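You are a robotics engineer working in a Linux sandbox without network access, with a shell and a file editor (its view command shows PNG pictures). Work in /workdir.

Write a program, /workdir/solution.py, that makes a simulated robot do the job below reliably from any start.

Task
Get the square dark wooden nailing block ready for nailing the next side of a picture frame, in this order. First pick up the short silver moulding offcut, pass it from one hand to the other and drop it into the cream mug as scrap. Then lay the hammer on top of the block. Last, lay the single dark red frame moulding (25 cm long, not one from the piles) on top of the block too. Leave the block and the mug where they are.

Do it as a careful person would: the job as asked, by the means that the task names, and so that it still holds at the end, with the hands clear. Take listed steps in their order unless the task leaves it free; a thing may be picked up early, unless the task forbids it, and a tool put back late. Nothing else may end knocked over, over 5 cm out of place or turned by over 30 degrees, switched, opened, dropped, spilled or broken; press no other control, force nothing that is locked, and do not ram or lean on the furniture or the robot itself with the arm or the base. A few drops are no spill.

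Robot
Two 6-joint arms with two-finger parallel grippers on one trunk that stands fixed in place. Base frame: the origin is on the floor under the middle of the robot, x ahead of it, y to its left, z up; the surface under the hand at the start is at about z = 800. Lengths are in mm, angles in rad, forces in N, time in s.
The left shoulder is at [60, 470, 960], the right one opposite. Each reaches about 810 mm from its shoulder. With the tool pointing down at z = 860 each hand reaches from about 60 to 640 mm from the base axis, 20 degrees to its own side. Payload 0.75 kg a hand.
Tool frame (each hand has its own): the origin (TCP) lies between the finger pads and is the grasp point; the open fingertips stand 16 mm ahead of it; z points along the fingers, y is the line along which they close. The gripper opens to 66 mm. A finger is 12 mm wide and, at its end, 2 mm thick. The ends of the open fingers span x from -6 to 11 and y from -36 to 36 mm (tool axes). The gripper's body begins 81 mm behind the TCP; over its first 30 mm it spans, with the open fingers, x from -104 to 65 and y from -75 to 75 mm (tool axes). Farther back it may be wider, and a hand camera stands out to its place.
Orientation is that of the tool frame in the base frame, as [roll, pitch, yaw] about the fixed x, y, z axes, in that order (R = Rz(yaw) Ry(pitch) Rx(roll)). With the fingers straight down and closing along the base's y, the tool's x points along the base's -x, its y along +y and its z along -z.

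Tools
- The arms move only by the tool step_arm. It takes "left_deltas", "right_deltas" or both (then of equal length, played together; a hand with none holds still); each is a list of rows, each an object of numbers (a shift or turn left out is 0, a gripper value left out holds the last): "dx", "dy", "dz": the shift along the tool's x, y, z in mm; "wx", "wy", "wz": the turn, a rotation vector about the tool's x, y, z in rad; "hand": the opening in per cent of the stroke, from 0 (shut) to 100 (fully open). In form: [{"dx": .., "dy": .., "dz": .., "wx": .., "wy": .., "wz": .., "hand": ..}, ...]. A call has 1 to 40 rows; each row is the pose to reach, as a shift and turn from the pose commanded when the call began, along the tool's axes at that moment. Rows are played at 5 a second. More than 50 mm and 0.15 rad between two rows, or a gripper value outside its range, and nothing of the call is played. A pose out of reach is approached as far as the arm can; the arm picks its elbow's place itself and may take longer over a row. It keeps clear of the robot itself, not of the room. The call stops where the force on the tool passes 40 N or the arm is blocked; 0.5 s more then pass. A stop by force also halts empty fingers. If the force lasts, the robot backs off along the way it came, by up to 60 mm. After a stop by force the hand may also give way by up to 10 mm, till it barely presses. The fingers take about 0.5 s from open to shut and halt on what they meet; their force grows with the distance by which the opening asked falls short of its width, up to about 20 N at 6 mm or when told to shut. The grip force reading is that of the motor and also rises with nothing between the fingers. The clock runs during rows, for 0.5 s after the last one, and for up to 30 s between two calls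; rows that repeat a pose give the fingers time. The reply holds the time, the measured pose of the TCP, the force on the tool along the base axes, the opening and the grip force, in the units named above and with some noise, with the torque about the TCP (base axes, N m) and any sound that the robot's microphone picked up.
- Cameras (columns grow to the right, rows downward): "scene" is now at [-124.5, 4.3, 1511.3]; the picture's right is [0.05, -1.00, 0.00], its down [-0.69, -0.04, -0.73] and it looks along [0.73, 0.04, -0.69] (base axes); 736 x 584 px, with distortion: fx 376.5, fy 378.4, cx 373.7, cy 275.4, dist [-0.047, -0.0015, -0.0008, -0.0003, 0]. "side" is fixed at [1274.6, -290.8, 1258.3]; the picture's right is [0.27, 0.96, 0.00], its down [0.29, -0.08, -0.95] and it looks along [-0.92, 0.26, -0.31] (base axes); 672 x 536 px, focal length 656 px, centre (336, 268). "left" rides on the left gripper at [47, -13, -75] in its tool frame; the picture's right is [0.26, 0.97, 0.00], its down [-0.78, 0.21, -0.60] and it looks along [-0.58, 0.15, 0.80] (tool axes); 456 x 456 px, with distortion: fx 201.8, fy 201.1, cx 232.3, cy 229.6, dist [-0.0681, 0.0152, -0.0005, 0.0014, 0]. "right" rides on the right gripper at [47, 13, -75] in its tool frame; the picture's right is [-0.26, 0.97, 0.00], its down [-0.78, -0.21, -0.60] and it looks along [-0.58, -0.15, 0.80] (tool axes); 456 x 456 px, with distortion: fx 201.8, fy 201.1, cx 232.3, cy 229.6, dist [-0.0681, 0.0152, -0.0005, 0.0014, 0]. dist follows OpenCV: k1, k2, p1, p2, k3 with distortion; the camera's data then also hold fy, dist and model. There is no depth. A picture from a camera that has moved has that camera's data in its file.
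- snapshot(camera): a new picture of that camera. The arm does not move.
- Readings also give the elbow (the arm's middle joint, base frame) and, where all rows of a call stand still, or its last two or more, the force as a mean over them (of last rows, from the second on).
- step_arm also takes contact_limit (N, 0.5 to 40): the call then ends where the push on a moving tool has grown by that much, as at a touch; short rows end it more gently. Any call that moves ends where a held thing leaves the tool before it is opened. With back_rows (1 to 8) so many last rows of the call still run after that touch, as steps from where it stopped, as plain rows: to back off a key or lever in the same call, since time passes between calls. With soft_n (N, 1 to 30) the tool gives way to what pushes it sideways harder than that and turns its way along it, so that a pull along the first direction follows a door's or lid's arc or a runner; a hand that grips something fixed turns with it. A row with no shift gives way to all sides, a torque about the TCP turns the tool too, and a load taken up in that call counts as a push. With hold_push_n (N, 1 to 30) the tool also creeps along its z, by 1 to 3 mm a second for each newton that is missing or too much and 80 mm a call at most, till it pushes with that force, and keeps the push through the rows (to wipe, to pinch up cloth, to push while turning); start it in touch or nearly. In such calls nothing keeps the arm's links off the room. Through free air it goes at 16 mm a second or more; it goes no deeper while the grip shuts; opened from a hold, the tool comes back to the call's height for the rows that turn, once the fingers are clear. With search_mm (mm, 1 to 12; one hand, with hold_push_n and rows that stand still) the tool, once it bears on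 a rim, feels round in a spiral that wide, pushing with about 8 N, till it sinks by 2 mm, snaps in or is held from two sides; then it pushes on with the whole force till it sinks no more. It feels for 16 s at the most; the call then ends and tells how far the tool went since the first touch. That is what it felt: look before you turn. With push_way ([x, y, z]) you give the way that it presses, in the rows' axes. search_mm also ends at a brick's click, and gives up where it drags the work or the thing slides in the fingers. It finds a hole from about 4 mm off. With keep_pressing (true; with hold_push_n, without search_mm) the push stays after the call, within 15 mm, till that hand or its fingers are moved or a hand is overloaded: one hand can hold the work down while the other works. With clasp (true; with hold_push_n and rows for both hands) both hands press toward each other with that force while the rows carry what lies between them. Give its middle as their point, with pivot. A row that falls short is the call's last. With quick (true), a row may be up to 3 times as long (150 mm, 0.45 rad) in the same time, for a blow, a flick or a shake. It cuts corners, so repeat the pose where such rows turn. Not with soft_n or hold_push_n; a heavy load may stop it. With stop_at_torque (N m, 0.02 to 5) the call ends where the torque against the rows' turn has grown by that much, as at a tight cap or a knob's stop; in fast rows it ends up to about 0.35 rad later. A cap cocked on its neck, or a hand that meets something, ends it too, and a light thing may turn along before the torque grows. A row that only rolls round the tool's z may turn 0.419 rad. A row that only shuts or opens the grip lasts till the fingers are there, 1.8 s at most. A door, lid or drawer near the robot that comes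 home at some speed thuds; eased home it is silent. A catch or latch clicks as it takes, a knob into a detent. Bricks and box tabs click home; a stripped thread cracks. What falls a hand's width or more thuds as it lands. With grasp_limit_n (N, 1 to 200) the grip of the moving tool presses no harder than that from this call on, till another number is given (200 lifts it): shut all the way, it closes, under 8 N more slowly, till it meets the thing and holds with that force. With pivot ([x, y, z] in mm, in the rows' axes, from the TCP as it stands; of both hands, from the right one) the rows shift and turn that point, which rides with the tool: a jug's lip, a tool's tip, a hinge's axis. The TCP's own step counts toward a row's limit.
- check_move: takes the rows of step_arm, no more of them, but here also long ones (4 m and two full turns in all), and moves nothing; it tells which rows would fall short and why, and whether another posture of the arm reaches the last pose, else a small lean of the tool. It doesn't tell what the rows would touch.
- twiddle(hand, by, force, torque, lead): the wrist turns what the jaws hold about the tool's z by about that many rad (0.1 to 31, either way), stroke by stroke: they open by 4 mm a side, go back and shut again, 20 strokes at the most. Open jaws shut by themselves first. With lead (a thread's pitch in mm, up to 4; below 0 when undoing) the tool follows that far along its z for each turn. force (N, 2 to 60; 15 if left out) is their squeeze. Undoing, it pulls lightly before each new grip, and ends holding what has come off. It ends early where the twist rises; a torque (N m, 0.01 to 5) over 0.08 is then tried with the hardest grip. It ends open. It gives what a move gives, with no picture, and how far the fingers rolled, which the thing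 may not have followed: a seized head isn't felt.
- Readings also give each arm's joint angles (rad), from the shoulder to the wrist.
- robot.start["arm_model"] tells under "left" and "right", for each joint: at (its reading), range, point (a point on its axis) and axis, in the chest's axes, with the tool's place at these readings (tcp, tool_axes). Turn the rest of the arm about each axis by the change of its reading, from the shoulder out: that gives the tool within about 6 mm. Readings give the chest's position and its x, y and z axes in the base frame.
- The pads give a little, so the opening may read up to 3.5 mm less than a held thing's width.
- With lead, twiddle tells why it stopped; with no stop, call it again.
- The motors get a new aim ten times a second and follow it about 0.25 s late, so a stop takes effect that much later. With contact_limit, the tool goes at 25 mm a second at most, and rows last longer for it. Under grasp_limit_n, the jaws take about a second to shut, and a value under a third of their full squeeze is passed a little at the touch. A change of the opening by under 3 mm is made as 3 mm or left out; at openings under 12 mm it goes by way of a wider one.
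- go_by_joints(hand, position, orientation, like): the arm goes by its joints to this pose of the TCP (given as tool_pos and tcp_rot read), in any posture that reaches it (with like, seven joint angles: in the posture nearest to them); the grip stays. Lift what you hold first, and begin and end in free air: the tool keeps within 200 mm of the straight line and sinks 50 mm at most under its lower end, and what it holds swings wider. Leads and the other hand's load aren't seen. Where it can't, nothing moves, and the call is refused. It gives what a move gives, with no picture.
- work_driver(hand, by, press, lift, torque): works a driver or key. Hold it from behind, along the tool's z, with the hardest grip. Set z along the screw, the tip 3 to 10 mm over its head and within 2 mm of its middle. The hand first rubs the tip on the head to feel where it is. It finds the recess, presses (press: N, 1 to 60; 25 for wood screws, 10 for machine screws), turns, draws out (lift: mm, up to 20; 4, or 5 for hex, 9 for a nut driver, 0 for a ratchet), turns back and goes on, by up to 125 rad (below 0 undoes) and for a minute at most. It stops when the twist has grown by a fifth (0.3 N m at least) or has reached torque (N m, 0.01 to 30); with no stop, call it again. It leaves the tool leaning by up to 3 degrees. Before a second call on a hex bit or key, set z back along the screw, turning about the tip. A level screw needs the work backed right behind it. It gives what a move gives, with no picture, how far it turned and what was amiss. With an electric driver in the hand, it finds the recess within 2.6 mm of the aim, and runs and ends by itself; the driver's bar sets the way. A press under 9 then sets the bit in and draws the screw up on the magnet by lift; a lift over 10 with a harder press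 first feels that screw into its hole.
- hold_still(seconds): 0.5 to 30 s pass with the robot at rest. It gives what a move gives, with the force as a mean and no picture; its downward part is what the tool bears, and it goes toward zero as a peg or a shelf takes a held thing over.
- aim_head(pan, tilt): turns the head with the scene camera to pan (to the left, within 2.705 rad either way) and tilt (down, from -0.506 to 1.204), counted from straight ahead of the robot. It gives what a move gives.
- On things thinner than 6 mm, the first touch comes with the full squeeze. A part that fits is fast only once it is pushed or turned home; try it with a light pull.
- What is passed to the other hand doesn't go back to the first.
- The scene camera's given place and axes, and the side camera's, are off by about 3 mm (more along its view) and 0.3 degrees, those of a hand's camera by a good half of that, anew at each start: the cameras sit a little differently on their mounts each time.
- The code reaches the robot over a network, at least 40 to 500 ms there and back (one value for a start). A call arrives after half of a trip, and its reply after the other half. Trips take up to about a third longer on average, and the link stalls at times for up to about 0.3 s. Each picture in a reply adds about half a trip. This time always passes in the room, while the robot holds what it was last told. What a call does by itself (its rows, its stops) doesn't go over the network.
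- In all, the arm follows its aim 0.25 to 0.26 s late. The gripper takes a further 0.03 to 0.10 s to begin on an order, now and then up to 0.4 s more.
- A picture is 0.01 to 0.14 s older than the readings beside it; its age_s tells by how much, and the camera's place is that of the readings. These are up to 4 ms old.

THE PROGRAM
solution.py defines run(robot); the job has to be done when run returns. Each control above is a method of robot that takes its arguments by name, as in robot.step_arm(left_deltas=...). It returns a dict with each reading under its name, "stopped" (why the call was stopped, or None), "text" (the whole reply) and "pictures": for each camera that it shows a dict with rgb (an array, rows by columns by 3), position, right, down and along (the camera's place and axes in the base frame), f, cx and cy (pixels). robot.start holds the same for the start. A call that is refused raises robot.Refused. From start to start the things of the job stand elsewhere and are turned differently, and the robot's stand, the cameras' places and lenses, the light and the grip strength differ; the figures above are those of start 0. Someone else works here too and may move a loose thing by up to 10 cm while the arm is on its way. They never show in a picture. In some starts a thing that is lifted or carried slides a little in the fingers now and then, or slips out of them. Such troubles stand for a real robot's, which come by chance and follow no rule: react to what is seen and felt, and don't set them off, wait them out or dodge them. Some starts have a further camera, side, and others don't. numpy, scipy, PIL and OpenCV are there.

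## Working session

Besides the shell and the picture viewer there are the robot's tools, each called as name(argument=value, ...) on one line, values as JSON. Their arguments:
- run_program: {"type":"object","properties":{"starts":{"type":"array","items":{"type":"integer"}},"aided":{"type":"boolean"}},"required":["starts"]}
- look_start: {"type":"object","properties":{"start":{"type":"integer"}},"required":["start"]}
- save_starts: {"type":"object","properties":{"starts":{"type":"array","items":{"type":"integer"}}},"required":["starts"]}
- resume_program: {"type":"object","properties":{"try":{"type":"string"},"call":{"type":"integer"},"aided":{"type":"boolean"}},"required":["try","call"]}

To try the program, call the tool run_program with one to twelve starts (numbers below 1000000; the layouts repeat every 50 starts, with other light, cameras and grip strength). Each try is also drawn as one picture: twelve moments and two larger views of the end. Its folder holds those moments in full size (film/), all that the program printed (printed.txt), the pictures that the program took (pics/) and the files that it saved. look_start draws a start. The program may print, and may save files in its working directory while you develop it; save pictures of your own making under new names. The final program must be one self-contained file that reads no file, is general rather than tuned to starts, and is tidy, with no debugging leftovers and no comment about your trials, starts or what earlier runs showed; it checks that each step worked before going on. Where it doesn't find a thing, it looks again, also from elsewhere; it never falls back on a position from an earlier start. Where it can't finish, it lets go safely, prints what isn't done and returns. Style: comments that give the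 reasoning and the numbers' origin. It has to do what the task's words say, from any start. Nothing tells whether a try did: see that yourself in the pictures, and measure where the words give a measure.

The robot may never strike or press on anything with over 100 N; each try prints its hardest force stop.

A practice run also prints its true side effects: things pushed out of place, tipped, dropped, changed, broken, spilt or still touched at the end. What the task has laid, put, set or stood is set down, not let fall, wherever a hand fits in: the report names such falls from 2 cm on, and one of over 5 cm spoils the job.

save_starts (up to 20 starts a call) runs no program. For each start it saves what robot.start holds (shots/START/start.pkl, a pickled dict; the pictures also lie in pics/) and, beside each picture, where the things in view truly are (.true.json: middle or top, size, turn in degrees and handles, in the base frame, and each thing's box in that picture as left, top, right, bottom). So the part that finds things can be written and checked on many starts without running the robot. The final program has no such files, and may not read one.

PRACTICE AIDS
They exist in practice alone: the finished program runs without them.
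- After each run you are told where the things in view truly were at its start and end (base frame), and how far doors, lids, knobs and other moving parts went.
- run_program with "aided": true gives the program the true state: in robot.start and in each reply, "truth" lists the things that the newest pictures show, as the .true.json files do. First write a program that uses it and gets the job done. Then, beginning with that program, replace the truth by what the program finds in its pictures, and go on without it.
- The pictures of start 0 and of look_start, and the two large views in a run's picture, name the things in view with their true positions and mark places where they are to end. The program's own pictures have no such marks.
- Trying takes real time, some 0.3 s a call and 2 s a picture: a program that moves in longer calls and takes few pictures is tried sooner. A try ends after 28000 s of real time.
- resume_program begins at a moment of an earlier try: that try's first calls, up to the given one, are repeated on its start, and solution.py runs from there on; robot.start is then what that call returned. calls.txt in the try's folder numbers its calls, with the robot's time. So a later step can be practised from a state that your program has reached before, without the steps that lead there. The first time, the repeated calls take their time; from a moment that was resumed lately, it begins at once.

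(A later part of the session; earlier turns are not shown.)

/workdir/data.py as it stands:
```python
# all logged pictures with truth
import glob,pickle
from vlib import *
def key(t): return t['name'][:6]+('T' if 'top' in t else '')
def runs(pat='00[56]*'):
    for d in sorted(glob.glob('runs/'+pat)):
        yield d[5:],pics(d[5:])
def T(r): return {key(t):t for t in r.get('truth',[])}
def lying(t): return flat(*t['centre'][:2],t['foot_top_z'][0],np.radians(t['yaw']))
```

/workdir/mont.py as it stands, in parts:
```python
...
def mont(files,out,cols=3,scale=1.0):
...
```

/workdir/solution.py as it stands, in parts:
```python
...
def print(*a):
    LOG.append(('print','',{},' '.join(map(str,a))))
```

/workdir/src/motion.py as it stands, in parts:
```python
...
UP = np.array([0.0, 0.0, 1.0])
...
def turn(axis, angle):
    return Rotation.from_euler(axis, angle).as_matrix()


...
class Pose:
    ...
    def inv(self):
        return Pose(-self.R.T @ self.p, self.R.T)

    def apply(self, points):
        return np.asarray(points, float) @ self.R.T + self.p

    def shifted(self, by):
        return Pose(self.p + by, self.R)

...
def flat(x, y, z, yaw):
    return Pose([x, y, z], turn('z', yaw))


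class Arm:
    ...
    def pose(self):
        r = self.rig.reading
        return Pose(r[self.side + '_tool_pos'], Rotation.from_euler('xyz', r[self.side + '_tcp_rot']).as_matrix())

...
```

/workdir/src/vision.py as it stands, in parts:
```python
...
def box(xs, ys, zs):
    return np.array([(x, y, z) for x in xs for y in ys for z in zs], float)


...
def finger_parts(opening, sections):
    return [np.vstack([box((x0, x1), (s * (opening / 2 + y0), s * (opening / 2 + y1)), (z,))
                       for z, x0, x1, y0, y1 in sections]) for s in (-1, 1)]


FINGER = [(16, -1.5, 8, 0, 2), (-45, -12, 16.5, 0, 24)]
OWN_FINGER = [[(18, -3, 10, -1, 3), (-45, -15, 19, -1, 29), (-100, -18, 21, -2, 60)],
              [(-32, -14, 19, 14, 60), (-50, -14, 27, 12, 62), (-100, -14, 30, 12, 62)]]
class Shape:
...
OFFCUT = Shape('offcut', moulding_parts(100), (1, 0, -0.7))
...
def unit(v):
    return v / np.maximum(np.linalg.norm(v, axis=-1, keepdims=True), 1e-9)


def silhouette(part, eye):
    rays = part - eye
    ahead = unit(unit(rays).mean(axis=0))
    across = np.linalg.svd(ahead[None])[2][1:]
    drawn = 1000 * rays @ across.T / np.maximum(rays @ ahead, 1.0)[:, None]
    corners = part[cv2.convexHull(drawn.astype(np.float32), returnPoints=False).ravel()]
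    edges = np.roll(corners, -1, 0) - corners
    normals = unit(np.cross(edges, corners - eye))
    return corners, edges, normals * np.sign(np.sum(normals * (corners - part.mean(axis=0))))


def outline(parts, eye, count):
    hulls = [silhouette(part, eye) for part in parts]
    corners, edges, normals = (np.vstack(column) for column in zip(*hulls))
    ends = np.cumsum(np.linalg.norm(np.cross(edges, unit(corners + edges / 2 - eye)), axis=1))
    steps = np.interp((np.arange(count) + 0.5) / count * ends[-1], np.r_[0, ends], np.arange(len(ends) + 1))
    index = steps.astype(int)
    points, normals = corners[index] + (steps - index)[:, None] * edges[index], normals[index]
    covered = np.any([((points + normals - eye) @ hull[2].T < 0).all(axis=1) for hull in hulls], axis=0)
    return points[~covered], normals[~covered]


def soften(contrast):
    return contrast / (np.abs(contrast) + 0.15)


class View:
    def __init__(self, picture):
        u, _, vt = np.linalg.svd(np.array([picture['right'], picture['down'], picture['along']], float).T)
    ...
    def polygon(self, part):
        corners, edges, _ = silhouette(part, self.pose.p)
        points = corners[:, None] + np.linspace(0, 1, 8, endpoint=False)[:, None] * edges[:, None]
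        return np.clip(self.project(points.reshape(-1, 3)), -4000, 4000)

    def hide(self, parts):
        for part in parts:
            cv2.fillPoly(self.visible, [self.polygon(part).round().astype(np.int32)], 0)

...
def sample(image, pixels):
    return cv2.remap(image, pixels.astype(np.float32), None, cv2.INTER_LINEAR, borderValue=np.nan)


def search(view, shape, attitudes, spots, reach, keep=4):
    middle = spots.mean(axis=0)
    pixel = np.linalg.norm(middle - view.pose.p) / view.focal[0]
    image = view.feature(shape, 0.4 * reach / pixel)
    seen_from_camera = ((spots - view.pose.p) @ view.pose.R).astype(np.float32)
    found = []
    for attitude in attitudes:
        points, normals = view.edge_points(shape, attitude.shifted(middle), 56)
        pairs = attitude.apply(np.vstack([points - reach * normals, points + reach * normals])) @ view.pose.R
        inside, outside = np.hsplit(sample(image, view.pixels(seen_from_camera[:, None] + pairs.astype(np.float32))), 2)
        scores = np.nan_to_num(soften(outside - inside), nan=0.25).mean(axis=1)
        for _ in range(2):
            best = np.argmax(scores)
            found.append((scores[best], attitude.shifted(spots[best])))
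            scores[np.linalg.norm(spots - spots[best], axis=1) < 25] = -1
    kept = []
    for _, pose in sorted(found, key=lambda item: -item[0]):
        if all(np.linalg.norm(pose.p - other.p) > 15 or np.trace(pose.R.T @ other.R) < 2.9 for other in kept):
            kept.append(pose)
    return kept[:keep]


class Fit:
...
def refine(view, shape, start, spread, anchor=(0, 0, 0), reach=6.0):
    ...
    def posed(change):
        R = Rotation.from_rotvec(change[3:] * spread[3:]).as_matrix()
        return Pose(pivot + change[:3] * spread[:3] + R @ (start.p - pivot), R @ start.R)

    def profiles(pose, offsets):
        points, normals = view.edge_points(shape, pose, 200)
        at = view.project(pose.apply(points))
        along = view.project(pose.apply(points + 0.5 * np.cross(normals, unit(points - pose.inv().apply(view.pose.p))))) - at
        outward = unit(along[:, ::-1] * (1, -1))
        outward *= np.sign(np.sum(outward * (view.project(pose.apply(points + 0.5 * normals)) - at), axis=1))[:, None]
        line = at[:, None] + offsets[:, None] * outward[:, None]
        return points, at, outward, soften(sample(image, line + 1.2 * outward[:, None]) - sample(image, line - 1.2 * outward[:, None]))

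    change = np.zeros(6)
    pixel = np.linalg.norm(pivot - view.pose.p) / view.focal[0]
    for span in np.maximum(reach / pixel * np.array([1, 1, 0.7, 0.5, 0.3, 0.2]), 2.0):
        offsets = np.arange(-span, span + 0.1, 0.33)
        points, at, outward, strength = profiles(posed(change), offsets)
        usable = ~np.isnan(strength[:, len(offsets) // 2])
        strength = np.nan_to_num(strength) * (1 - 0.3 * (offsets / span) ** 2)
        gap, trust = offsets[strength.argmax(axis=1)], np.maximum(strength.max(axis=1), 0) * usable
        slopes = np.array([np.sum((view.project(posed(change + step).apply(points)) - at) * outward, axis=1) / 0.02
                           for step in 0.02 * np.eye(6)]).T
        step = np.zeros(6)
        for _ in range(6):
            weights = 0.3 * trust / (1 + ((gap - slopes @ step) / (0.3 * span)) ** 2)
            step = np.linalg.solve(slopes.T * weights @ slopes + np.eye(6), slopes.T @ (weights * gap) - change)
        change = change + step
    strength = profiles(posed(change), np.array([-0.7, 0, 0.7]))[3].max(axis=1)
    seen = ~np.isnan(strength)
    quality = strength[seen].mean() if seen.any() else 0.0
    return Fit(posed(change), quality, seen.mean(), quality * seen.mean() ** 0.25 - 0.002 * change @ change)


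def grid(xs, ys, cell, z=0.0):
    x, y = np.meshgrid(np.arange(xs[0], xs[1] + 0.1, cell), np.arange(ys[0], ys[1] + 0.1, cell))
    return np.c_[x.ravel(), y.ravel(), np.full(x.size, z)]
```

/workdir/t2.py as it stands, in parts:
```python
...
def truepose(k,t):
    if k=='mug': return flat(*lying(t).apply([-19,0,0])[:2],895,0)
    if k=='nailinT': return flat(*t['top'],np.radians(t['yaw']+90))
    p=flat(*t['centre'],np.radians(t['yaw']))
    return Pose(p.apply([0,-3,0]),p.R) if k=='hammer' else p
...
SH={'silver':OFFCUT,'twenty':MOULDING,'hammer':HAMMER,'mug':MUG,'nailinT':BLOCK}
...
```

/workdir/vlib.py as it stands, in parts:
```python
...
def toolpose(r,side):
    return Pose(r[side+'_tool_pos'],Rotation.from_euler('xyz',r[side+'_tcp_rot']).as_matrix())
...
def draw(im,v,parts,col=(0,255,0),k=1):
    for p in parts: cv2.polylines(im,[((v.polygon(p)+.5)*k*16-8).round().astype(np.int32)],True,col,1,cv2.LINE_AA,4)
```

```bash
cd /workdir; python - <<'E'
s=open('src/vision.py').read()
s=s.replace("return contrast / (np.abs(contrast) + 0.15)","return contrast / (np.abs(contrast) + 0.1)")
s=s.replace("""        return points, at, outward, soften(sample(image, line + 1.2 * outward[:, None]) - sample(image, line - 1.2 * outward[:, None]))
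""","""        return points, at, outward, sample(image, line + 1.3 * outward[:, None]) - sample(image, line - 1.3 * outward[:, None])
""")
s=s.replace("strength = np.nan_to_num(strength) * (1 - 0.3 * (offsets / span) ** 2)","strength = soften(np.nan_to_num(strength) / 2) * (1 - 0.3 * (offsets / span) ** 2)")
s=s.replace("""    strength = profiles(posed(change), np.array([-0.7, 0, 0.7]))[3].max(axis=1)
    seen = ~np.isnan(strength)
    quality = strength[seen].mean() if seen.any() else 0.0
    return Fit(posed(change), quality, seen.mean(), quality * seen.mean() ** 0.25 - 0.002 * change @ change)
""","""    strength = profiles(posed(change), np.array([-1, 0, 1]) * max(0.7, 0.6 / pixel))[3].max(axis=1)
    seen = ~np.isnan(strength)
    if seen.sum() < 12:
        return Fit(start, 0.0, 0.0, 0.0)
    quality = np.clip(strength[seen] / 0.12, -1, 1).mean()
    score = quality + 0.3 * soften(strength[seen]).mean() + 0.15 * seen.mean() - 0.002 * change @ change
    return Fit(posed(change), quality, seen.mean(), score)
""")
s=s.replace("nan=0.25","nan=0.3")
open('src/vision.py','w').write(s)
E
cat > t5.py <<'E'
from t2 import *
rng=np.random.default_rng(0)
def handview(r,c):
    v=View(r['pictures'][c]); rd=r['reading']; tp=toolpose(rd,c)
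    for sec in OWN_FINGER: v.hide([tp.apply(p) for p in finger_parts(rd[c+'_gripper_width'],sec)])
    return v,tp
def close(v,sh,exp,anchor):
    mid=exp.apply(anchor)
    att=[Pose(-(turn('z',a)@exp.R)@anchor,turn('z',a)@exp.R) for a in np.radians(np.arange(-20,21,4))]
    c=search(v,sh,att,grid((-110,110),(-110,110),5)+mid,4)
    fits=[refine(v,sh,p,(8,8,4,.05,.05,.1),anchor,reach=7) for p in c]
    return sorted(fits,key=lambda f:-f.score)
if __name__=='__main__':
  k=sys.argv[1]; o=[]
  for run,P in runs():
    line=run[9:].ljust(3)
    for i,tag,c,r in P:
        if tag not in (k+'110',k+'65',k+'35',k+'8'): continue
        v,tool=handview(r,c); tp=truepose(k,T(r)[k]); anchor=np.array([-60.*(k=='hammer'),0,0])
        exp=tp@flat(*rng.uniform(-15,15,2),0,rng.uniform(-.1,.1))
        t0=time.process_time(); fits=close(v,SH[k],exp,anchor); f=fits[0]
        d=tp.inv().apply(f.pose.apply(anchor))-anchor; rot=np.degrees(Rotation.from_matrix(tp.R.T@f.pose.R).as_rotvec())
        line+='| %3.0f %3.0f %3.0f r %2.0f %2.0f %2.0f q%.2f s%.1f '%(*d,*rot,f.quality,f.seen)
        if tag==k+sys.argv[2]:
            im=gam(v.rgb); draw(im,v,[f.pose.apply(p) for p in SH[k].parts]); o.append(im[:340])
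    print(line,'%.1fs'%(time.process_time()-t0))
  mont(o,'v/m.png',4,1)
E
python t5.py silver 35
```

```text
14 |   8  16   2 r  1 -0  3 q0.99 s1.0 |   6  11   1 r  0 -0  4 q0.99 s1.0 |   5   8   0 r  1 -1  4 q0.99 s1.0 |   4   5  -1 r  2 -1  4 q1.00 s1.0  0.1s
3  |   2  -5  -1 r -0  0 -4 q0.99 s1.0 |  -0  -4  -2 r  0 -0 -4 q0.99 s1.0 |  -1  -3  -1 r  0 -1 -4 q0.99 s1.0 |  -2  -2  -1 r  0 -1 -4 q0.99 s1.0  0.1s
10 |  -6   5   0 r -0  0  1 q1.00 s1.0 |  -4   3   0 r -1  1  1 q1.00 s1.0 |  -4   3  -0 r -1  1  1 q1.00 s1.0 |  -2   3   0 r -1  1  2 q1.00 s1.0  0.1s
11 |   5  -3  -2 r -1 -0  4 q0.99 s1.0 |   2  -3  -2 r -1 -0  4 q1.00 s1.0 |  -0  -3  -2 r -1 -1  3 q1.00 s1.0 |  -2  -3  -3 r -1 -1  3 q1.00 s1.0  0.1s
17 |  12   4   1 r  0  0 -1 q0.99 s1.0 |   6   4   0 r  0 -0 -1 q0.99 s1.0 |   3   4   0 r  1 -2 -1 q0.99 s1.0 |   0   4   0 r  0 -2 -2 q1.00 s1.0  0.1s
2  |  -3  -0   1 r -1 -0 -3 q0.98 s1.0 |  -1   1  -0 r -0 -1 -4 q0.99 s1.0 |  -0   1  -1 r -0 -1 -4 q0.99 s1.0 |   2   2  -2 r -0 -1 -4 q1.00 s1.0  0.1s
4  |  -4   4  -0 r -0  0 -2 q0.99 s1.0 |  -4   3  -0 r -0  0 -2 q1.00 s1.0 |  -4   3  -0 r -0  1 -2 q1.00 s1.0 |  -3   3   0 r -0  0 -2 q1.00 s1.0  0.1s
5  |   9   1  -1 r  0 -0  2 q0.99 s1.0 |   8  -3  -0 r  0 -0  2 q0.99 s1.0 |   6  -5  -1 r  1 -1  2 q1.00 s1.0 |   5  -7  -0 r  2 -1  2 q1.00 s1.0  0.1s
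6  |  -3  -4   2 r  0 -0  2 q0.99 s1.0 |  -4  -2   2 r  0 -0  2 q0.99 s1.0 |  -4  -1   1 r -1 -1  2 q0.99 s1.0 |  -4   0   0 r -1 -1  2 q0.99 s1.0  0.1s
7  |  12   3   2 r  0  0 -1 q0.99 s1.0 |   9   2   2 r  0 -0 -2 q0.99 s1.0 |   8   2   1 r  1 -1 -2 q0.99 s1.0 |   6   2   1 r  1 -1 -2 q1.00 s1.0  0.1s
8  |   4   0  -0 r -0  0 -2 q0.99 s1.0 |   3   1  -2 r  0 -1 -2 q1.00 s1.0 |   2   0  -1 r -1 -1 -2 q1.00 s1.0 |   1   1  -2 r -1 -1 -2 q1.00 s1.0  0.1s
9  |  -7   8  -1 r  1  0 -8 q0.99 s1.0 |  -4   7  -2 r  1  0 -8 q0.99 s1.0 |  -2   5  -3 r  1  0 -9 q1.00 s1.0 |  -1   5  -3 r  2 -0 -9 q1.00 s1.0  0.1s
```

View /workdir/v/m.png

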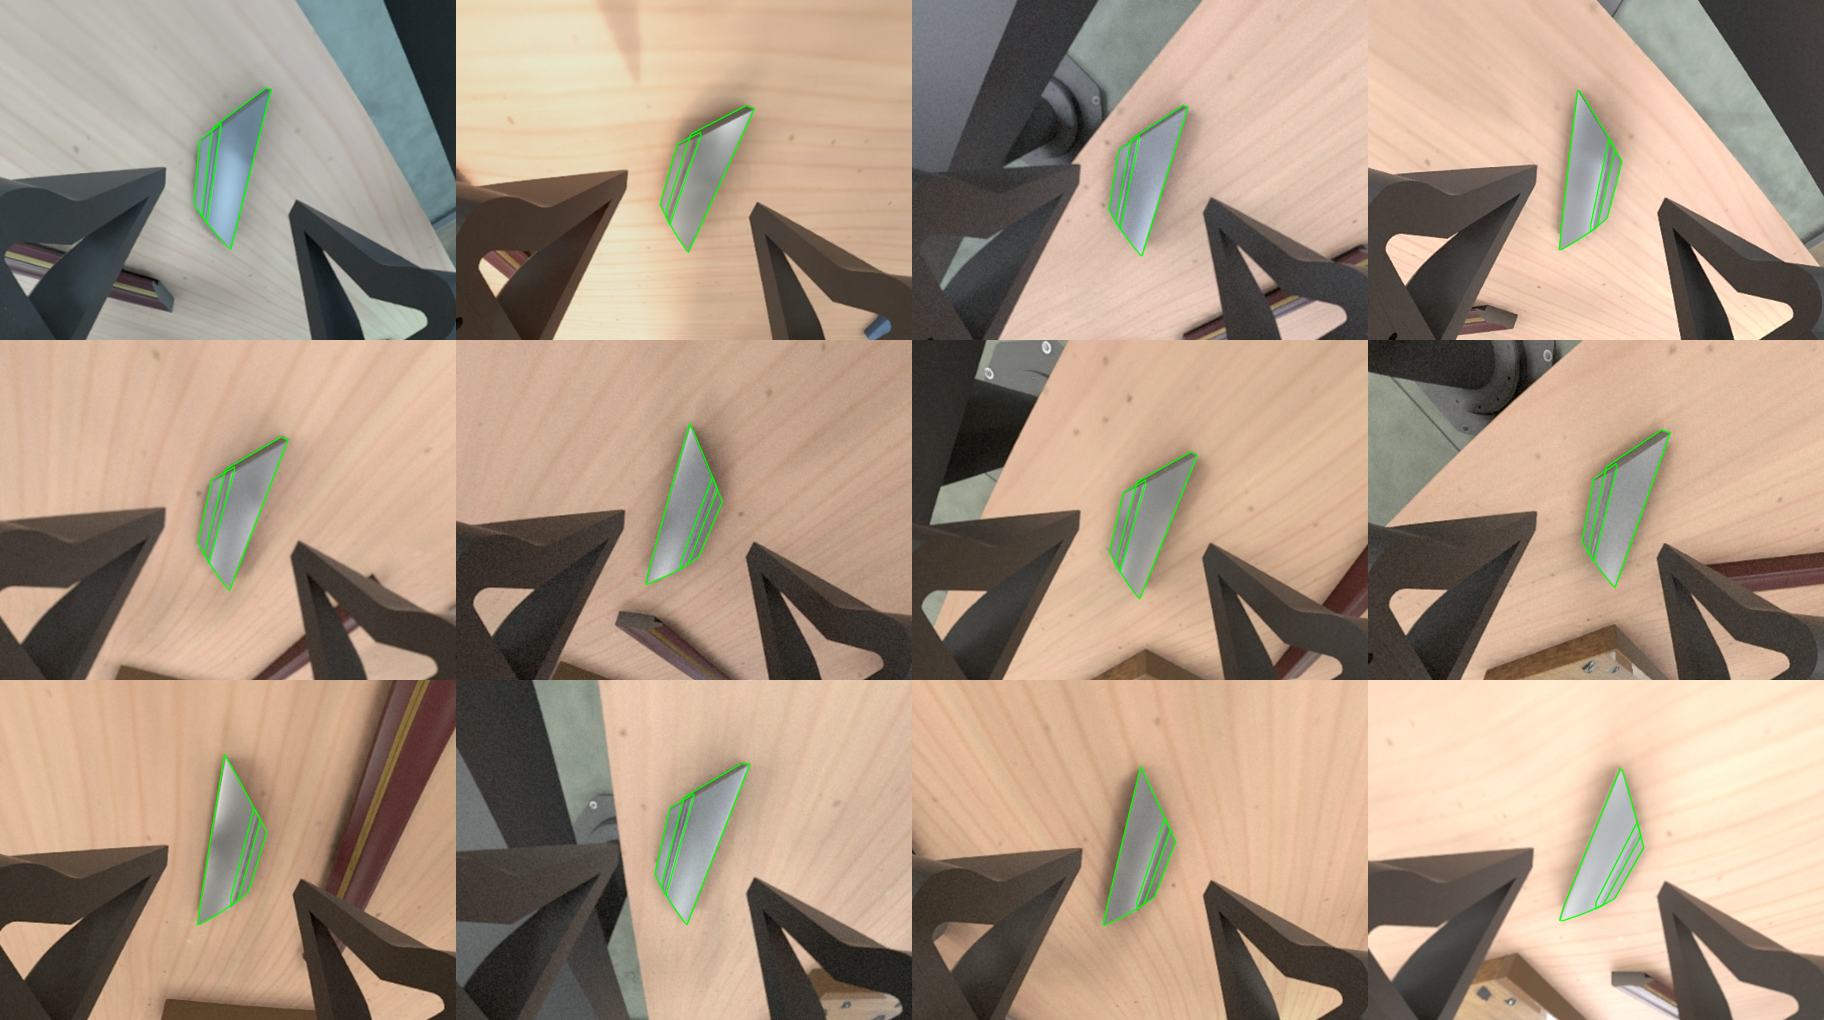

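```bash
cd /workdir; python t5.py twenty 35; cp v/m.png v/m2.png; python t5.py hammer 35
```

```text
14 | -14   4  -2 r -2  3  3 q1.00 s0.9 | -20   4  -4 r -1  2  3 q1.00 s0.9 | -16   4  -4 r -1  3  3 q1.00 s0.8 | -20   3  -3 r  0  2  4 q1.00 s0.8  0.1s
3  |   1   6  -2 r -1 -0 -3 q1.00 s0.9 |   5   6  -4 r  1  0 -3 q1.00 s0.8 |   9   4  -4 r  1  2 -3 q1.00 s0.8 |  19   4  -6 r  1  3 -2 q0.99 s0.8  0.1s
10 |  -8  -5  -4 r -1  1  1 q1.00 s0.8 | -16  -4  -5 r -0 -1  2 q1.00 s0.8 |  -4  -3  -4 r -0  3  1 q1.00 s0.8 |  -3  -3  -1 r  0  1  1 q0.98 s0.8  0.1s
11 |  -6   0  -4 r -1  0  5 q1.00 s0.8 |  -9   3  -5 r -1 -0  4 q1.00 s0.8 |  -9   3  -5 r -0  0  4 q1.00 s0.8 | -12   4  -4 r  0  0  4 q1.00 s0.8  0.1s
17 | -16  -1  -2 r -1  0  0 q1.00 s0.8 | -14  -1  -2 r  1 -0 -1 q0.99 s0.8 | -11  -1  -3 r -1  0 -1 q0.99 s0.7 | -11  -1  -2 r -1  1 -1 q0.97 s0.7  0.1s
2  |  -0   3  -3 r -1  1 -3 q0.99 s0.9 |   1   3  -3 r  1  1 -3 q0.99 s0.8 |  13   2  -4 r  1  2 -3 q1.00 s0.8 |  11   3  -4 r  1  2 -3 q1.00 s0.8  0.1s
4  |   2  -1  -1 r  0 -1 -1 q1.00 s0.8 |   6  -0  -1 r  0  0 -1 q0.99 s0.7 |  18  -1  -2 r  1  2 -1 q1.00 s0.8 |  16  -1  -1 r  1  1 -1 q0.99 s0.8  0.1s
5  |  35   1  -4 r -0  3  2 q1.00 s0.8 |  36   3  -6 r -1  0  1 q1.00 s0.8 |  17   1   2 r  1 -2  2 q1.00 s0.8 |  42   3   1 r  2 -0  2 q0.95 s0.9  0.1s
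6  |  -6   4  -2 r -0 -0  0 q1.00 s0.7 |  -5   2  -1 r  0 -0  0 q1.00 s0.7 | -18   0  -2 r  0 -2  1 q1.00 s0.8 |  -3  -1  -0 r  0  1  0 q1.00 s0.7  0.1s
7  |   9  -0  -2 r -1 -0 -1 q0.98 s0.9 |   7  -1  -1 r -0 -0 -1 q1.00 s0.9 |   3  -1  -0 r -0 -1 -1 q1.00 s0.8 |   8  -2  -0 r  1 -1 -1 q1.00 s0.8  0.1s
8  |   2  -0  -2 r -1 -1 -1 q1.00 s0.9 |   5   0  -3 r  1 -0 -1 q1.00 s0.8 |   7   1  -4 r -1 -0 -1 q1.00 s0.8 |   4   1  -4 r -1 -1 -1 q1.00 s0.8  0.1s
9  |   4   9  -5 r  2  1 -7 q0.96 s0.9 |   2   8  -5 r  1  1 -7 q0.99 s0.8 |   8   5  -6 r  1  2 -7 q1.00 s0.8 |  11   3  -5 r  1  2 -7 q0.99 s0.8  0.1s
14 |   3   1  -5 r  1 -1  6 q0.85 s0.4 |   1  -8  -7 r  5 -2  3 q0.97 s0.5 |   1 -12  -6 r  5 -3  3 q0.92 s0.5 |   1 -16  -6 r  5 -3  3 q0.87 s0.5  0.1s
3  |  -4  -4   1 r  0 -0 -1 q0.97 s0.6 |  -0  -3   2 r -0  0 -1 q0.99 s0.5 |  -0  -3   1 r -0 -1 -3 q0.95 s0.5 |   3  -5   3 r  0 -2 -3 q0.93 s0.5  0.1s
10 |   0  -1  -5 r -0 -1 -1 q0.95 s0.4 |  -3  -2  -4 r -0 -2 -1 q0.94 s0.5 |  -4  -2  -3 r -0 -4 -1 q0.95 s0.5 |  -3  -1  -3 r -0 -3 -2 q0.88 s0.5  0.1s
11 |  -3   1  -4 r -0  2 -1 q0.93 s1.0 |  -0  -1  -5 r -0  2 -1 q0.90 s1.0 |   0  -2  -3 r  1  3 -2 q0.91 s1.0 |   7  -4  -7 r -3  2 -2 q0.82 s1.0  0.1s
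17 |   0 -12   0 r  1  1  2 q0.89 s0.4 |   2 -16  -0 r  3  0 -1 q0.63 s0.5 |  29 -18   4 r  1 -2  1 q0.87 s0.6 |   0 -13   0 r  1  1  4 q0.94 s0.5 |   3 -13  -1 r  1  1  4 q0.93 s0.4 |   7 -14  -0 r  1 -0  4 q0.80 s0.5 |  -7   2  -3 r  3 -6  3 q0.66 s0.5  0.1s
2  |  -1   4  -2 r -0  1 -2 q0.97 s0.8 |  -0   2  -3 r  1  1 -2 q0.94 s0.9 |   1   0  -3 r  1  1 -3 q0.93 s1.0 |   2  -1  -3 r  2  1 -3 q0.95 s1.0  0.1s
4  |   2  -3  -4 r -0 -0 -6 q0.98 s0.5 |   1  -2  -5 r -1 -2 -6 q0.96 s0.5 |   1  -2  -4 r -1 -3 -6 q0.98 s0.5 | -103  57   2 r -2 -1 12 q0.68 s0.5  0.1s
5  |   5   0   1 r -0 -2  1 q0.96 s0.8 |   7   2   0 r -1 -2  1 q0.82 s0.9 |   2   3   2 r -1 -2  1 q0.96 s1.0 |   2   4   2 r -1 -2  1 q0.94 s1.0  0.1s
6  |   3 -12  -5 r -1 -1  8 q0.87 s0.4 |  -8 -14  -7 r  1 -2  6 q0.99 s0.5 | -12 -15  -5 r  0 -3  6 q0.95 s0.6 | -13 -16  -3 r  0 -2  6 q0.90 s0.5  0.1s
7  |  -4   2   3 r -1  1 -4 q0.79 s0.5 |  -2  -0   3 r  2  2 -9 q0.73 s0.5 |   2   6   7 r -1 -0 -5 q0.89 s0.5 | -19  -4  -1 r -2  2 -1 q0.58 s0.5  0.1s
8  |  -5   2  -0 r -0  1  1 q0.99 s0.6 |  -4  -0  -2 r  1  1  0 q0.97 s0.8 |  -4  -1  -1 r  1  1  0 q0.97 s0.9 |  -2  -2  -2 r  2  1 -0 q0.94 s1.0  0.1s
9  |  -1   0  -2 r -0  1  0 q0.98 s0.7 |   1  -1  -3 r -0  1  0 q0.96 s0.9 |   1  -2  -3 r  1  1 -0 q0.92 s1.0 |   2  -2  -2 r  2 -0 -0 q0.87 s1.0  0.1s
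```

View /workdir/v/m.png

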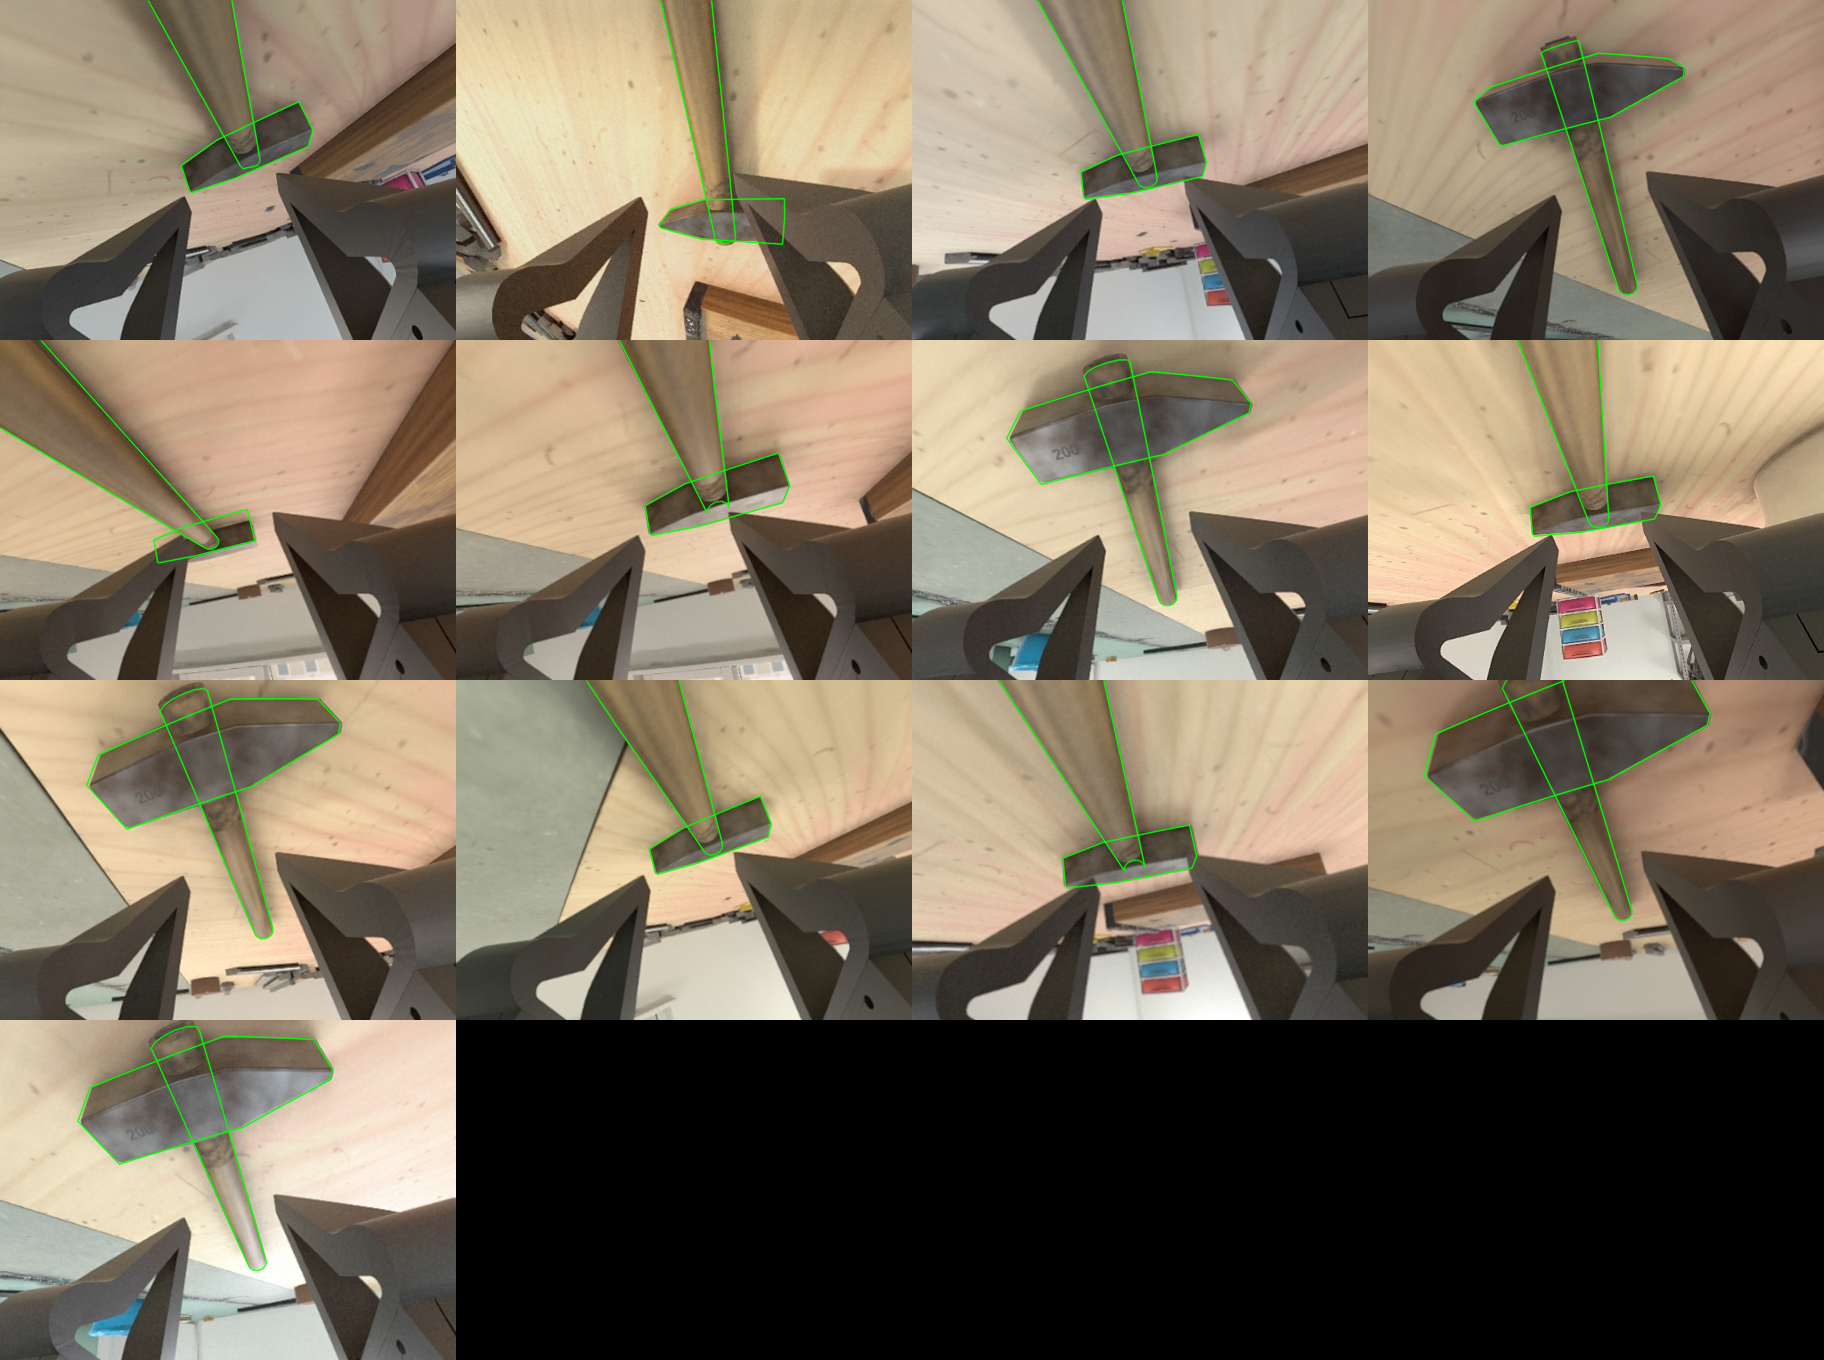

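View /workdir/v/m2.png

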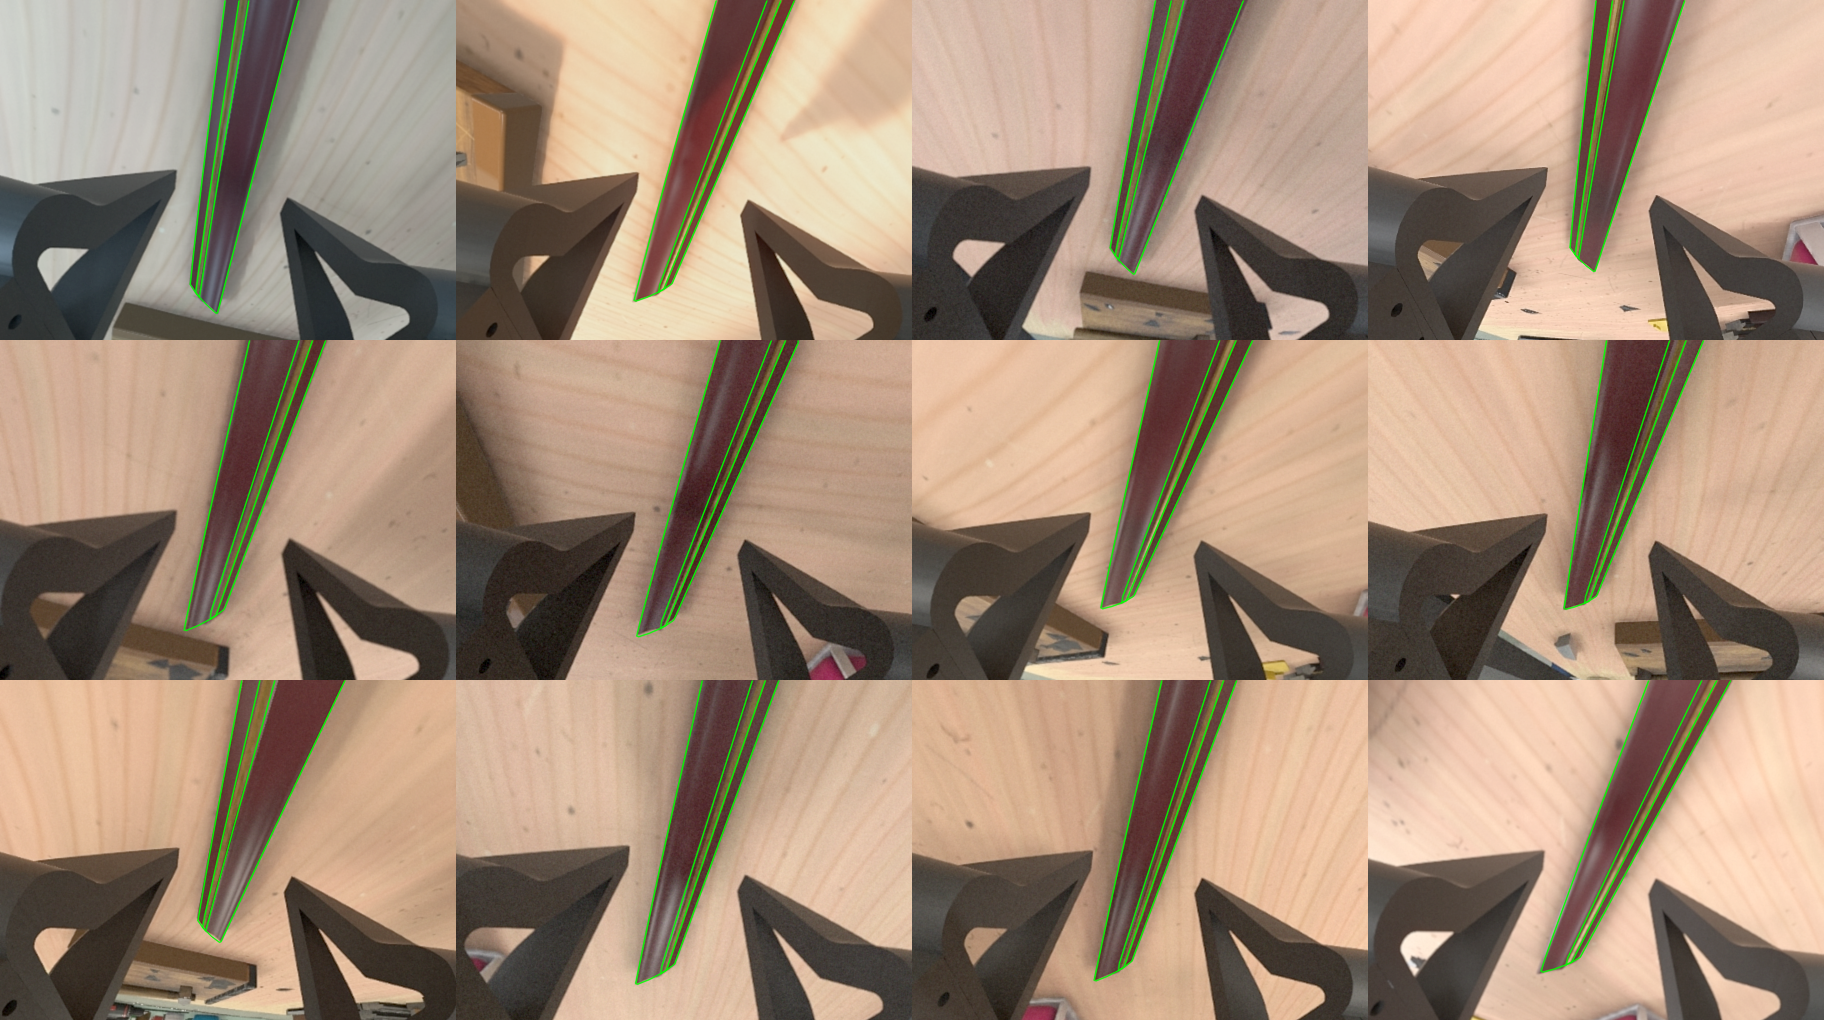

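```bash
cd /workdir; python - <<'E'
s=open('src/vision.py').read()
a=s.index('def silhouette'); b=s.index('def soften')
s=s[:a]+'''def silhouette(part, eye):
    rays = unit(part - eye)
    widest = np.unravel_index(np.argmin(rays @ rays.T), (len(rays), len(rays)))
    ahead = unit(rays[widest[0]] + rays[widest[1]])
    across = np.linalg.svd(ahead[None])[2][1:]
    drawn = 1000 * rays @ across.T / np.maximum(rays @ ahead, 0.01)[:, None]
    corners = part[cv2.convexHull(drawn.astype(np.float32), returnPoints=False).ravel()]
    edges = np.roll(corners, -1, 0) - corners
    normals = unit(np.cross(edges, corners - eye))
    return corners, edges, normals * np.sign(np.sum(normals * (corners - part.mean(axis=0))))


def outline(parts, eye, count):
    hulls = [silhouette(part, eye) for part in parts]
    corners, edges, normals = (np.vstack(column) for column in zip(*hulls))
    first, last = unit(corners - eye), unit(corners + edges - eye)
    ends = np.cumsum(np.linalg.norm(last - first, axis=1))
    steps = np.interp((np.arange(count) + 0.5) / count * ends[-1], np.r_[0, ends], np.arange(len(ends) + 1))
    index = steps.astype(int)
    share = steps - index
    near, far = np.linalg.norm(corners - eye, axis=1)[index], np.linalg.norm(corners + edges - eye, axis=1)[index]
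    share = share * near / (share * near + (1 - share) * far)
    points, normals = corners[index] + share[:, None] * edges[index], normals[index]
    covered = np.any([((points + normals - eye) @ hull[2].T < 0).all(axis=1) for hull in hulls], axis=0)
    return points[~covered], normals[~covered]


'''+s[b:]
s=s.replace("""        corners, edges, _ = silhouette(part, self.pose.p)
        points = corners[:, None] + np.linspace(0, 1, 8, endpoint=False)[:, None] * edges[:, None]
""","""        corners, edges, _ = silhouette(part, self.pose.p)
        points = corners[:, None] + np.linspace(0, 1, 12, endpoint=False)[:, None] * edges[:, None]
""")
open('src/vision.py','w').write(s)
E
python t5.py hammer 8
cat > t6.py <<'E'
from t5 import *
def tilts(step,rolls):
    return [Rotation.from_rotvec(np.radians([a,b,c])).as_matrix() for a in (-step,0,step) for b in (-step,0,step) for c in rolls]
o=[]
for run,P in runs():
    line=run[9:].ljust(3); D={tag:(c,r) for i,tag,c,r in P}
    v,tool=handview(D['silver8'][1],'left'); f=close(v,OFFCUT,truepose('silver',T(D['silver8'][1])['silver']),np.zeros(3))[0]
    rel=tool.shifted(-8*UP).inv()@f.pose
    s=np.sign(rel.R[0,0]); inhand=Pose([rel.p[0],0,7],np.diag([s,-s,-1.]))
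    for tag in ('hand60','hand30','hand0'):
        r=D[tag][1]; v,tool=handview(r,'right'); L=toolpose(r['reading'],'left')
        exp=L@inhand; anchor=np.array([s*30,-5,0])
        sh=Shape('x',OFFCUT.parts+[inhand.inv().apply(p) for p in finger_parts(r['reading']['left_gripper_width'],FINGER)],OFFCUT.colour)
        t0=time.process_time()
        spots=exp.apply(anchor)+box(np.arange(-36,37,4),np.arange(-36,37,4),(-12,0,12))@tool.R.T
        att=[Pose(-(tool.R@Q@tool.R.T@exp.R)@anchor,tool.R@Q@tool.R.T@exp.R) for Q in tilts(6,(-6,0,6))]
        fits=sorted([refine(v,sh,p,(8,8,8,.08,.08,.08),anchor,reach=6) for p in search(v,sh,att,spots,3.5)],key=lambda f:-f.score); f=fits[0]
        g=refine(v,OFFCUT,f.pose,(3,3,3,.05,.05,.05),anchor,reach=3)
        for h in (f,g):
            d=tool.R.T@(h.pose.apply(anchor)-exp.apply(anchor)); rot=np.degrees(tool.R.T@Rotation.from_matrix(h.pose.R@exp.R.T).as_rotvec())
            line+='%s %3.0f %3.0f %3.0f r %2.0f %2.0f %2.0f q%.2f '%('|' if h is f else '/',*d,*rot,h.quality)
        if tag in sys.argv[1:]:
            im=gam(v.rgb); draw(im,v,[f.pose.apply(p) for p in sh.parts]); draw(im,v,[g.pose.apply(p) for p in OFFCUT.parts],(0,255,255)); o.append(im[:320,100:420])
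    print(line,'%.1fs'%(time.process_time()-t0))
mont(o,'v/m.png',6,1)
E
python t6.py hand60 hand30
```

```text
14 |   3  -0  -4 r  3 -1  3 q0.89 s0.4 |   1  -8  -7 r  5 -2  3 q0.97 s0.4 |   1 -12  -6 r  5 -3  3 q0.91 s0.5 |   1 -16  -6 r  5 -3  3 q0.92 s0.4  0.1s
3  |  -4  -4   1 r  0 -0 -1 q0.98 s0.6 |  -0  -3   2 r -1  0 -1 q0.99 s0.5 |  -0  -3   1 r -1 -1 -3 q0.94 s0.5 |   3  -5   4 r  1 -3 -3 q0.96 s0.5  0.1s
10 |  -0  -1  -5 r -0 -1 -2 q0.93 s0.4 |  -3  -1  -4 r -0 -2 -1 q0.92 s0.5 |  -4  -2  -3 r -0 -3 -2 q0.94 s0.4 |  17  -2  -1 r  0 -4 -2 q0.72 s0.4  0.1s
11 |  -3   1  -3 r  0  1 -1 q0.91 s1.0 |  -0  -1  -4 r  0  1 -1 q0.88 s1.0 |   0  -2  -3 r  1  3 -2 q0.89 s1.0 |   2  -3  -3 r  2  2 -2 q0.88 s1.0  0.1s
17 |  -0 -12   0 r  1  1  3 q0.92 s0.4 |   4 -12  -0 r  0  1  3 q0.88 s0.4 |   1 -19   2 r  1 -2  1 q0.91 s0.5 |   0 -13   0 r  1  1  4 q0.91 s0.4 |   3 -13  -1 r  1  1  4 q0.91 s0.4 |   9 -14  -4 r  3 -6  4 q0.76 s0.4 |   8 -15  -1 r -0 -0  4 q0.92 s0.4  0.1s
2  |  -1   4  -3 r -0  1 -2 q0.98 s0.7 |  -0   2  -3 r  1  1 -3 q0.91 s0.8 |   1   0  -3 r  1  1 -3 q0.92 s1.0 |   2  -1  -2 r  2  0 -3 q0.91 s1.0  0.1s
4  |   2  -3  -4 r -0 -0 -6 q0.99 s0.4 |   1  -2  -5 r -1 -2 -6 q0.98 s0.5 |   1  -2  -4 r -1 -3 -6 q0.98 s0.4 |  26  -4  -1 r -1 -4 -6 q0.66 s0.4  0.1s
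5  |   5   0   1 r -0 -2  1 q0.96 s0.7 |   4   2   1 r -1 -2  1 q0.96 s0.8 |   2   3   2 r -1 -2  1 q0.93 s1.0 |   1   4   3 r -1 -3  1 q0.88 s1.0  0.1s
6  |   2 -12  -6 r -1 -1  7 q0.86 s0.4 |  -8 -14  -7 r  1 -2  6 q0.98 s0.4 | -11 -15  -5 r  0 -3  6 q0.96 s0.4 | -12 -16  -3 r -0 -2  6 q0.97 s0.4  0.1s
7  |  -3   2   3 r -1  1 -4 q0.83 s0.4 |  -1  -0   4 r  2  2 -9 q0.74 s0.4 |   4   6   6 r  1 -1 -4 q0.85 s0.4 |  -5   9   3 r -2 -2 -5 q0.95 s0.3  0.1s
8  |  -5   2  -1 r  0  1  1 q0.98 s0.5 |  -4  -0  -1 r  1  1  0 q0.94 s0.8 |  -4  -1  -1 r  1  1  0 q0.97 s0.8 |  -3  -2  -0 r  2 -1  0 q0.88 s1.0  0.1s
9  |  -1   0  -3 r -1  1  0 q0.99 s0.7 |   1  -1  -3 r -0  1  0 q0.94 s0.8 |   1  -2  -2 r  2 -1  0 q0.83 s1.0 |   2  -2  -1 r  2 -1  0 q0.85 s1.0  0.1s
14 |   9 -12  -6 r  2 -9 -3 q0.64 /   8 -13  -6 r  3 -10 -0 q0.82 |  12  -6  -8 r -1 -10 -5 q0.59 /  11  -6  -7 r -1 -10 -4 q0.67 |  12 -10   1 r  2 -10 -7 q0.55 /  11 -11  -1 r  4 -11 -3 q0.68  0.1s
3  | -14   2 -12 r  2 -7 -5 q0.74 / -16   2 -10 r  0 -8 -3 q0.88 |  -6   5  -8 r -2 -0  1 q0.70 /  -8   4  -5 r -2  1  6 q0.82 | -12   7  -2 r -6 -1 -4 q0.76 / -12   7  -1 r -6  1 -2 q0.68  0.1s
10 |   2 -12 -12 r  7 -6  2 q0.79 /   1 -11 -10 r  6 -7  3 q0.79 |   3  -9  -9 r  6 -7  2 q0.79 /   3  -9  -7 r  5 -6  4 q0.72 |   3  -5  -8 r  2 -9  1 q0.70 /   2  -6  -7 r  5 -9  1 q0.51  0.1s
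11 | -12   7 -15 r  3 -4  2 q0.85 / -13   7 -14 r  4 -2  3 q0.74 | -14   8 -12 r  3 -2  0 q0.79 / -15   6 -12 r  4 -1  2 q0.74 | -14   6 -13 r  3 -1  0 q0.76 / -15   5 -12 r  4 -1  1 q0.77  0.1s
17 | -17  -1   2 r  5 -7 -10 q0.79 / -19  -1   3 r  4 -7 -8 q0.92 | -11   5  -6 r  1 -8 -8 q0.79 / -11   5  -5 r  0 -8 -5 q0.63 | -13   2   6 r  2 -5 -11 q0.81 / -15   2   8 r  1 -5 -6 q0.70  0.1s
2  |  -4   5  -4 r -1 -4 -1 q0.88 /  -6   5  -2 r -1 -6 -1 q0.78 |  -2   6  -3 r -1 -0 -0 q0.85 /  -2   6   1 r -2  0  1 q0.81 |  -2   5  -0 r -2  0  2 q0.79 /  -4   5   3 r -2  1  1 q0.84  0.1s
4  |  -3   3 -15 r  4 -8  4 q0.84 /  -5   4 -13 r  3 -9  5 q0.73 |  -3   6  -9 r  2 -8  2 q0.81 /  -2   7  -7 r -0 -7  5 q0.72 |  -1   7   3 r -2 -3  2 q0.77 /  -1   7   3 r -1 -3  5 q0.74  0.1s
5  |   8  -6  -5 r -4 -10 -3 q0.61 /   8  -6  -5 r -4 -10 -3 q0.67 |   9  -5  -2 r -5 -10 -5 q0.59 /   8  -6  -2 r -4 -10 -3 q0.67 |  10  -6   2 r -4 -10 -6 q0.55 /  10  -5   1 r -4 -10 -4 q0.61  0.1s
6  |  13 -20  -7 r  3 -5 -3 q0.73 /  12 -21  -6 r  4 -3 -5 q0.66 |  12 -17  -6 r  4 -5 -6 q0.75 /  12 -18  -5 r  4 -4 -7 q0.62 |   7 -19   8 r  5 -2 -11 q0.69 /   8 -19   9 r  4  0 -11 q0.65  0.1s
7  |  -7  12 -23 r -3 -4 -1 q0.77 /  -8  11 -23 r -3 -4  1 q0.59 |  -9   7 -16 r -1 -4 -0 q0.81 / -11   7 -13 r -2 -3  5 q0.66 |  -9   8 -11 r -4 -1 -2 q0.83 / -10   8  -9 r -4  0  1 q0.73  0.1s
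8  |  -5  10 -13 r  1 -7 -1 q0.87 /  -6  10 -10 r  0 -7 -2 q0.76 |  -2  11 -10 r -1 -1 -1 q0.81 /  -3  10  -6 r -1 -1 -0 q0.75 |  -4   8  -3 r -1  0 -2 q0.85 /  -5   8  -2 r -1  0 -2 q0.82  0.1s
9  |  -0  11 -16 r -2  6 -2 q0.82 /  -0  11 -14 r -2  6 -2 q0.65 |  -1  10 -10 r -2  7 -2 q0.81 /  -1   9  -7 r -2  7 -1 q0.71 |  -8   6  -2 r -1  5 -7 q0.77 / -10   6  -0 r -1  4 -6 q0.75  0.1s
```

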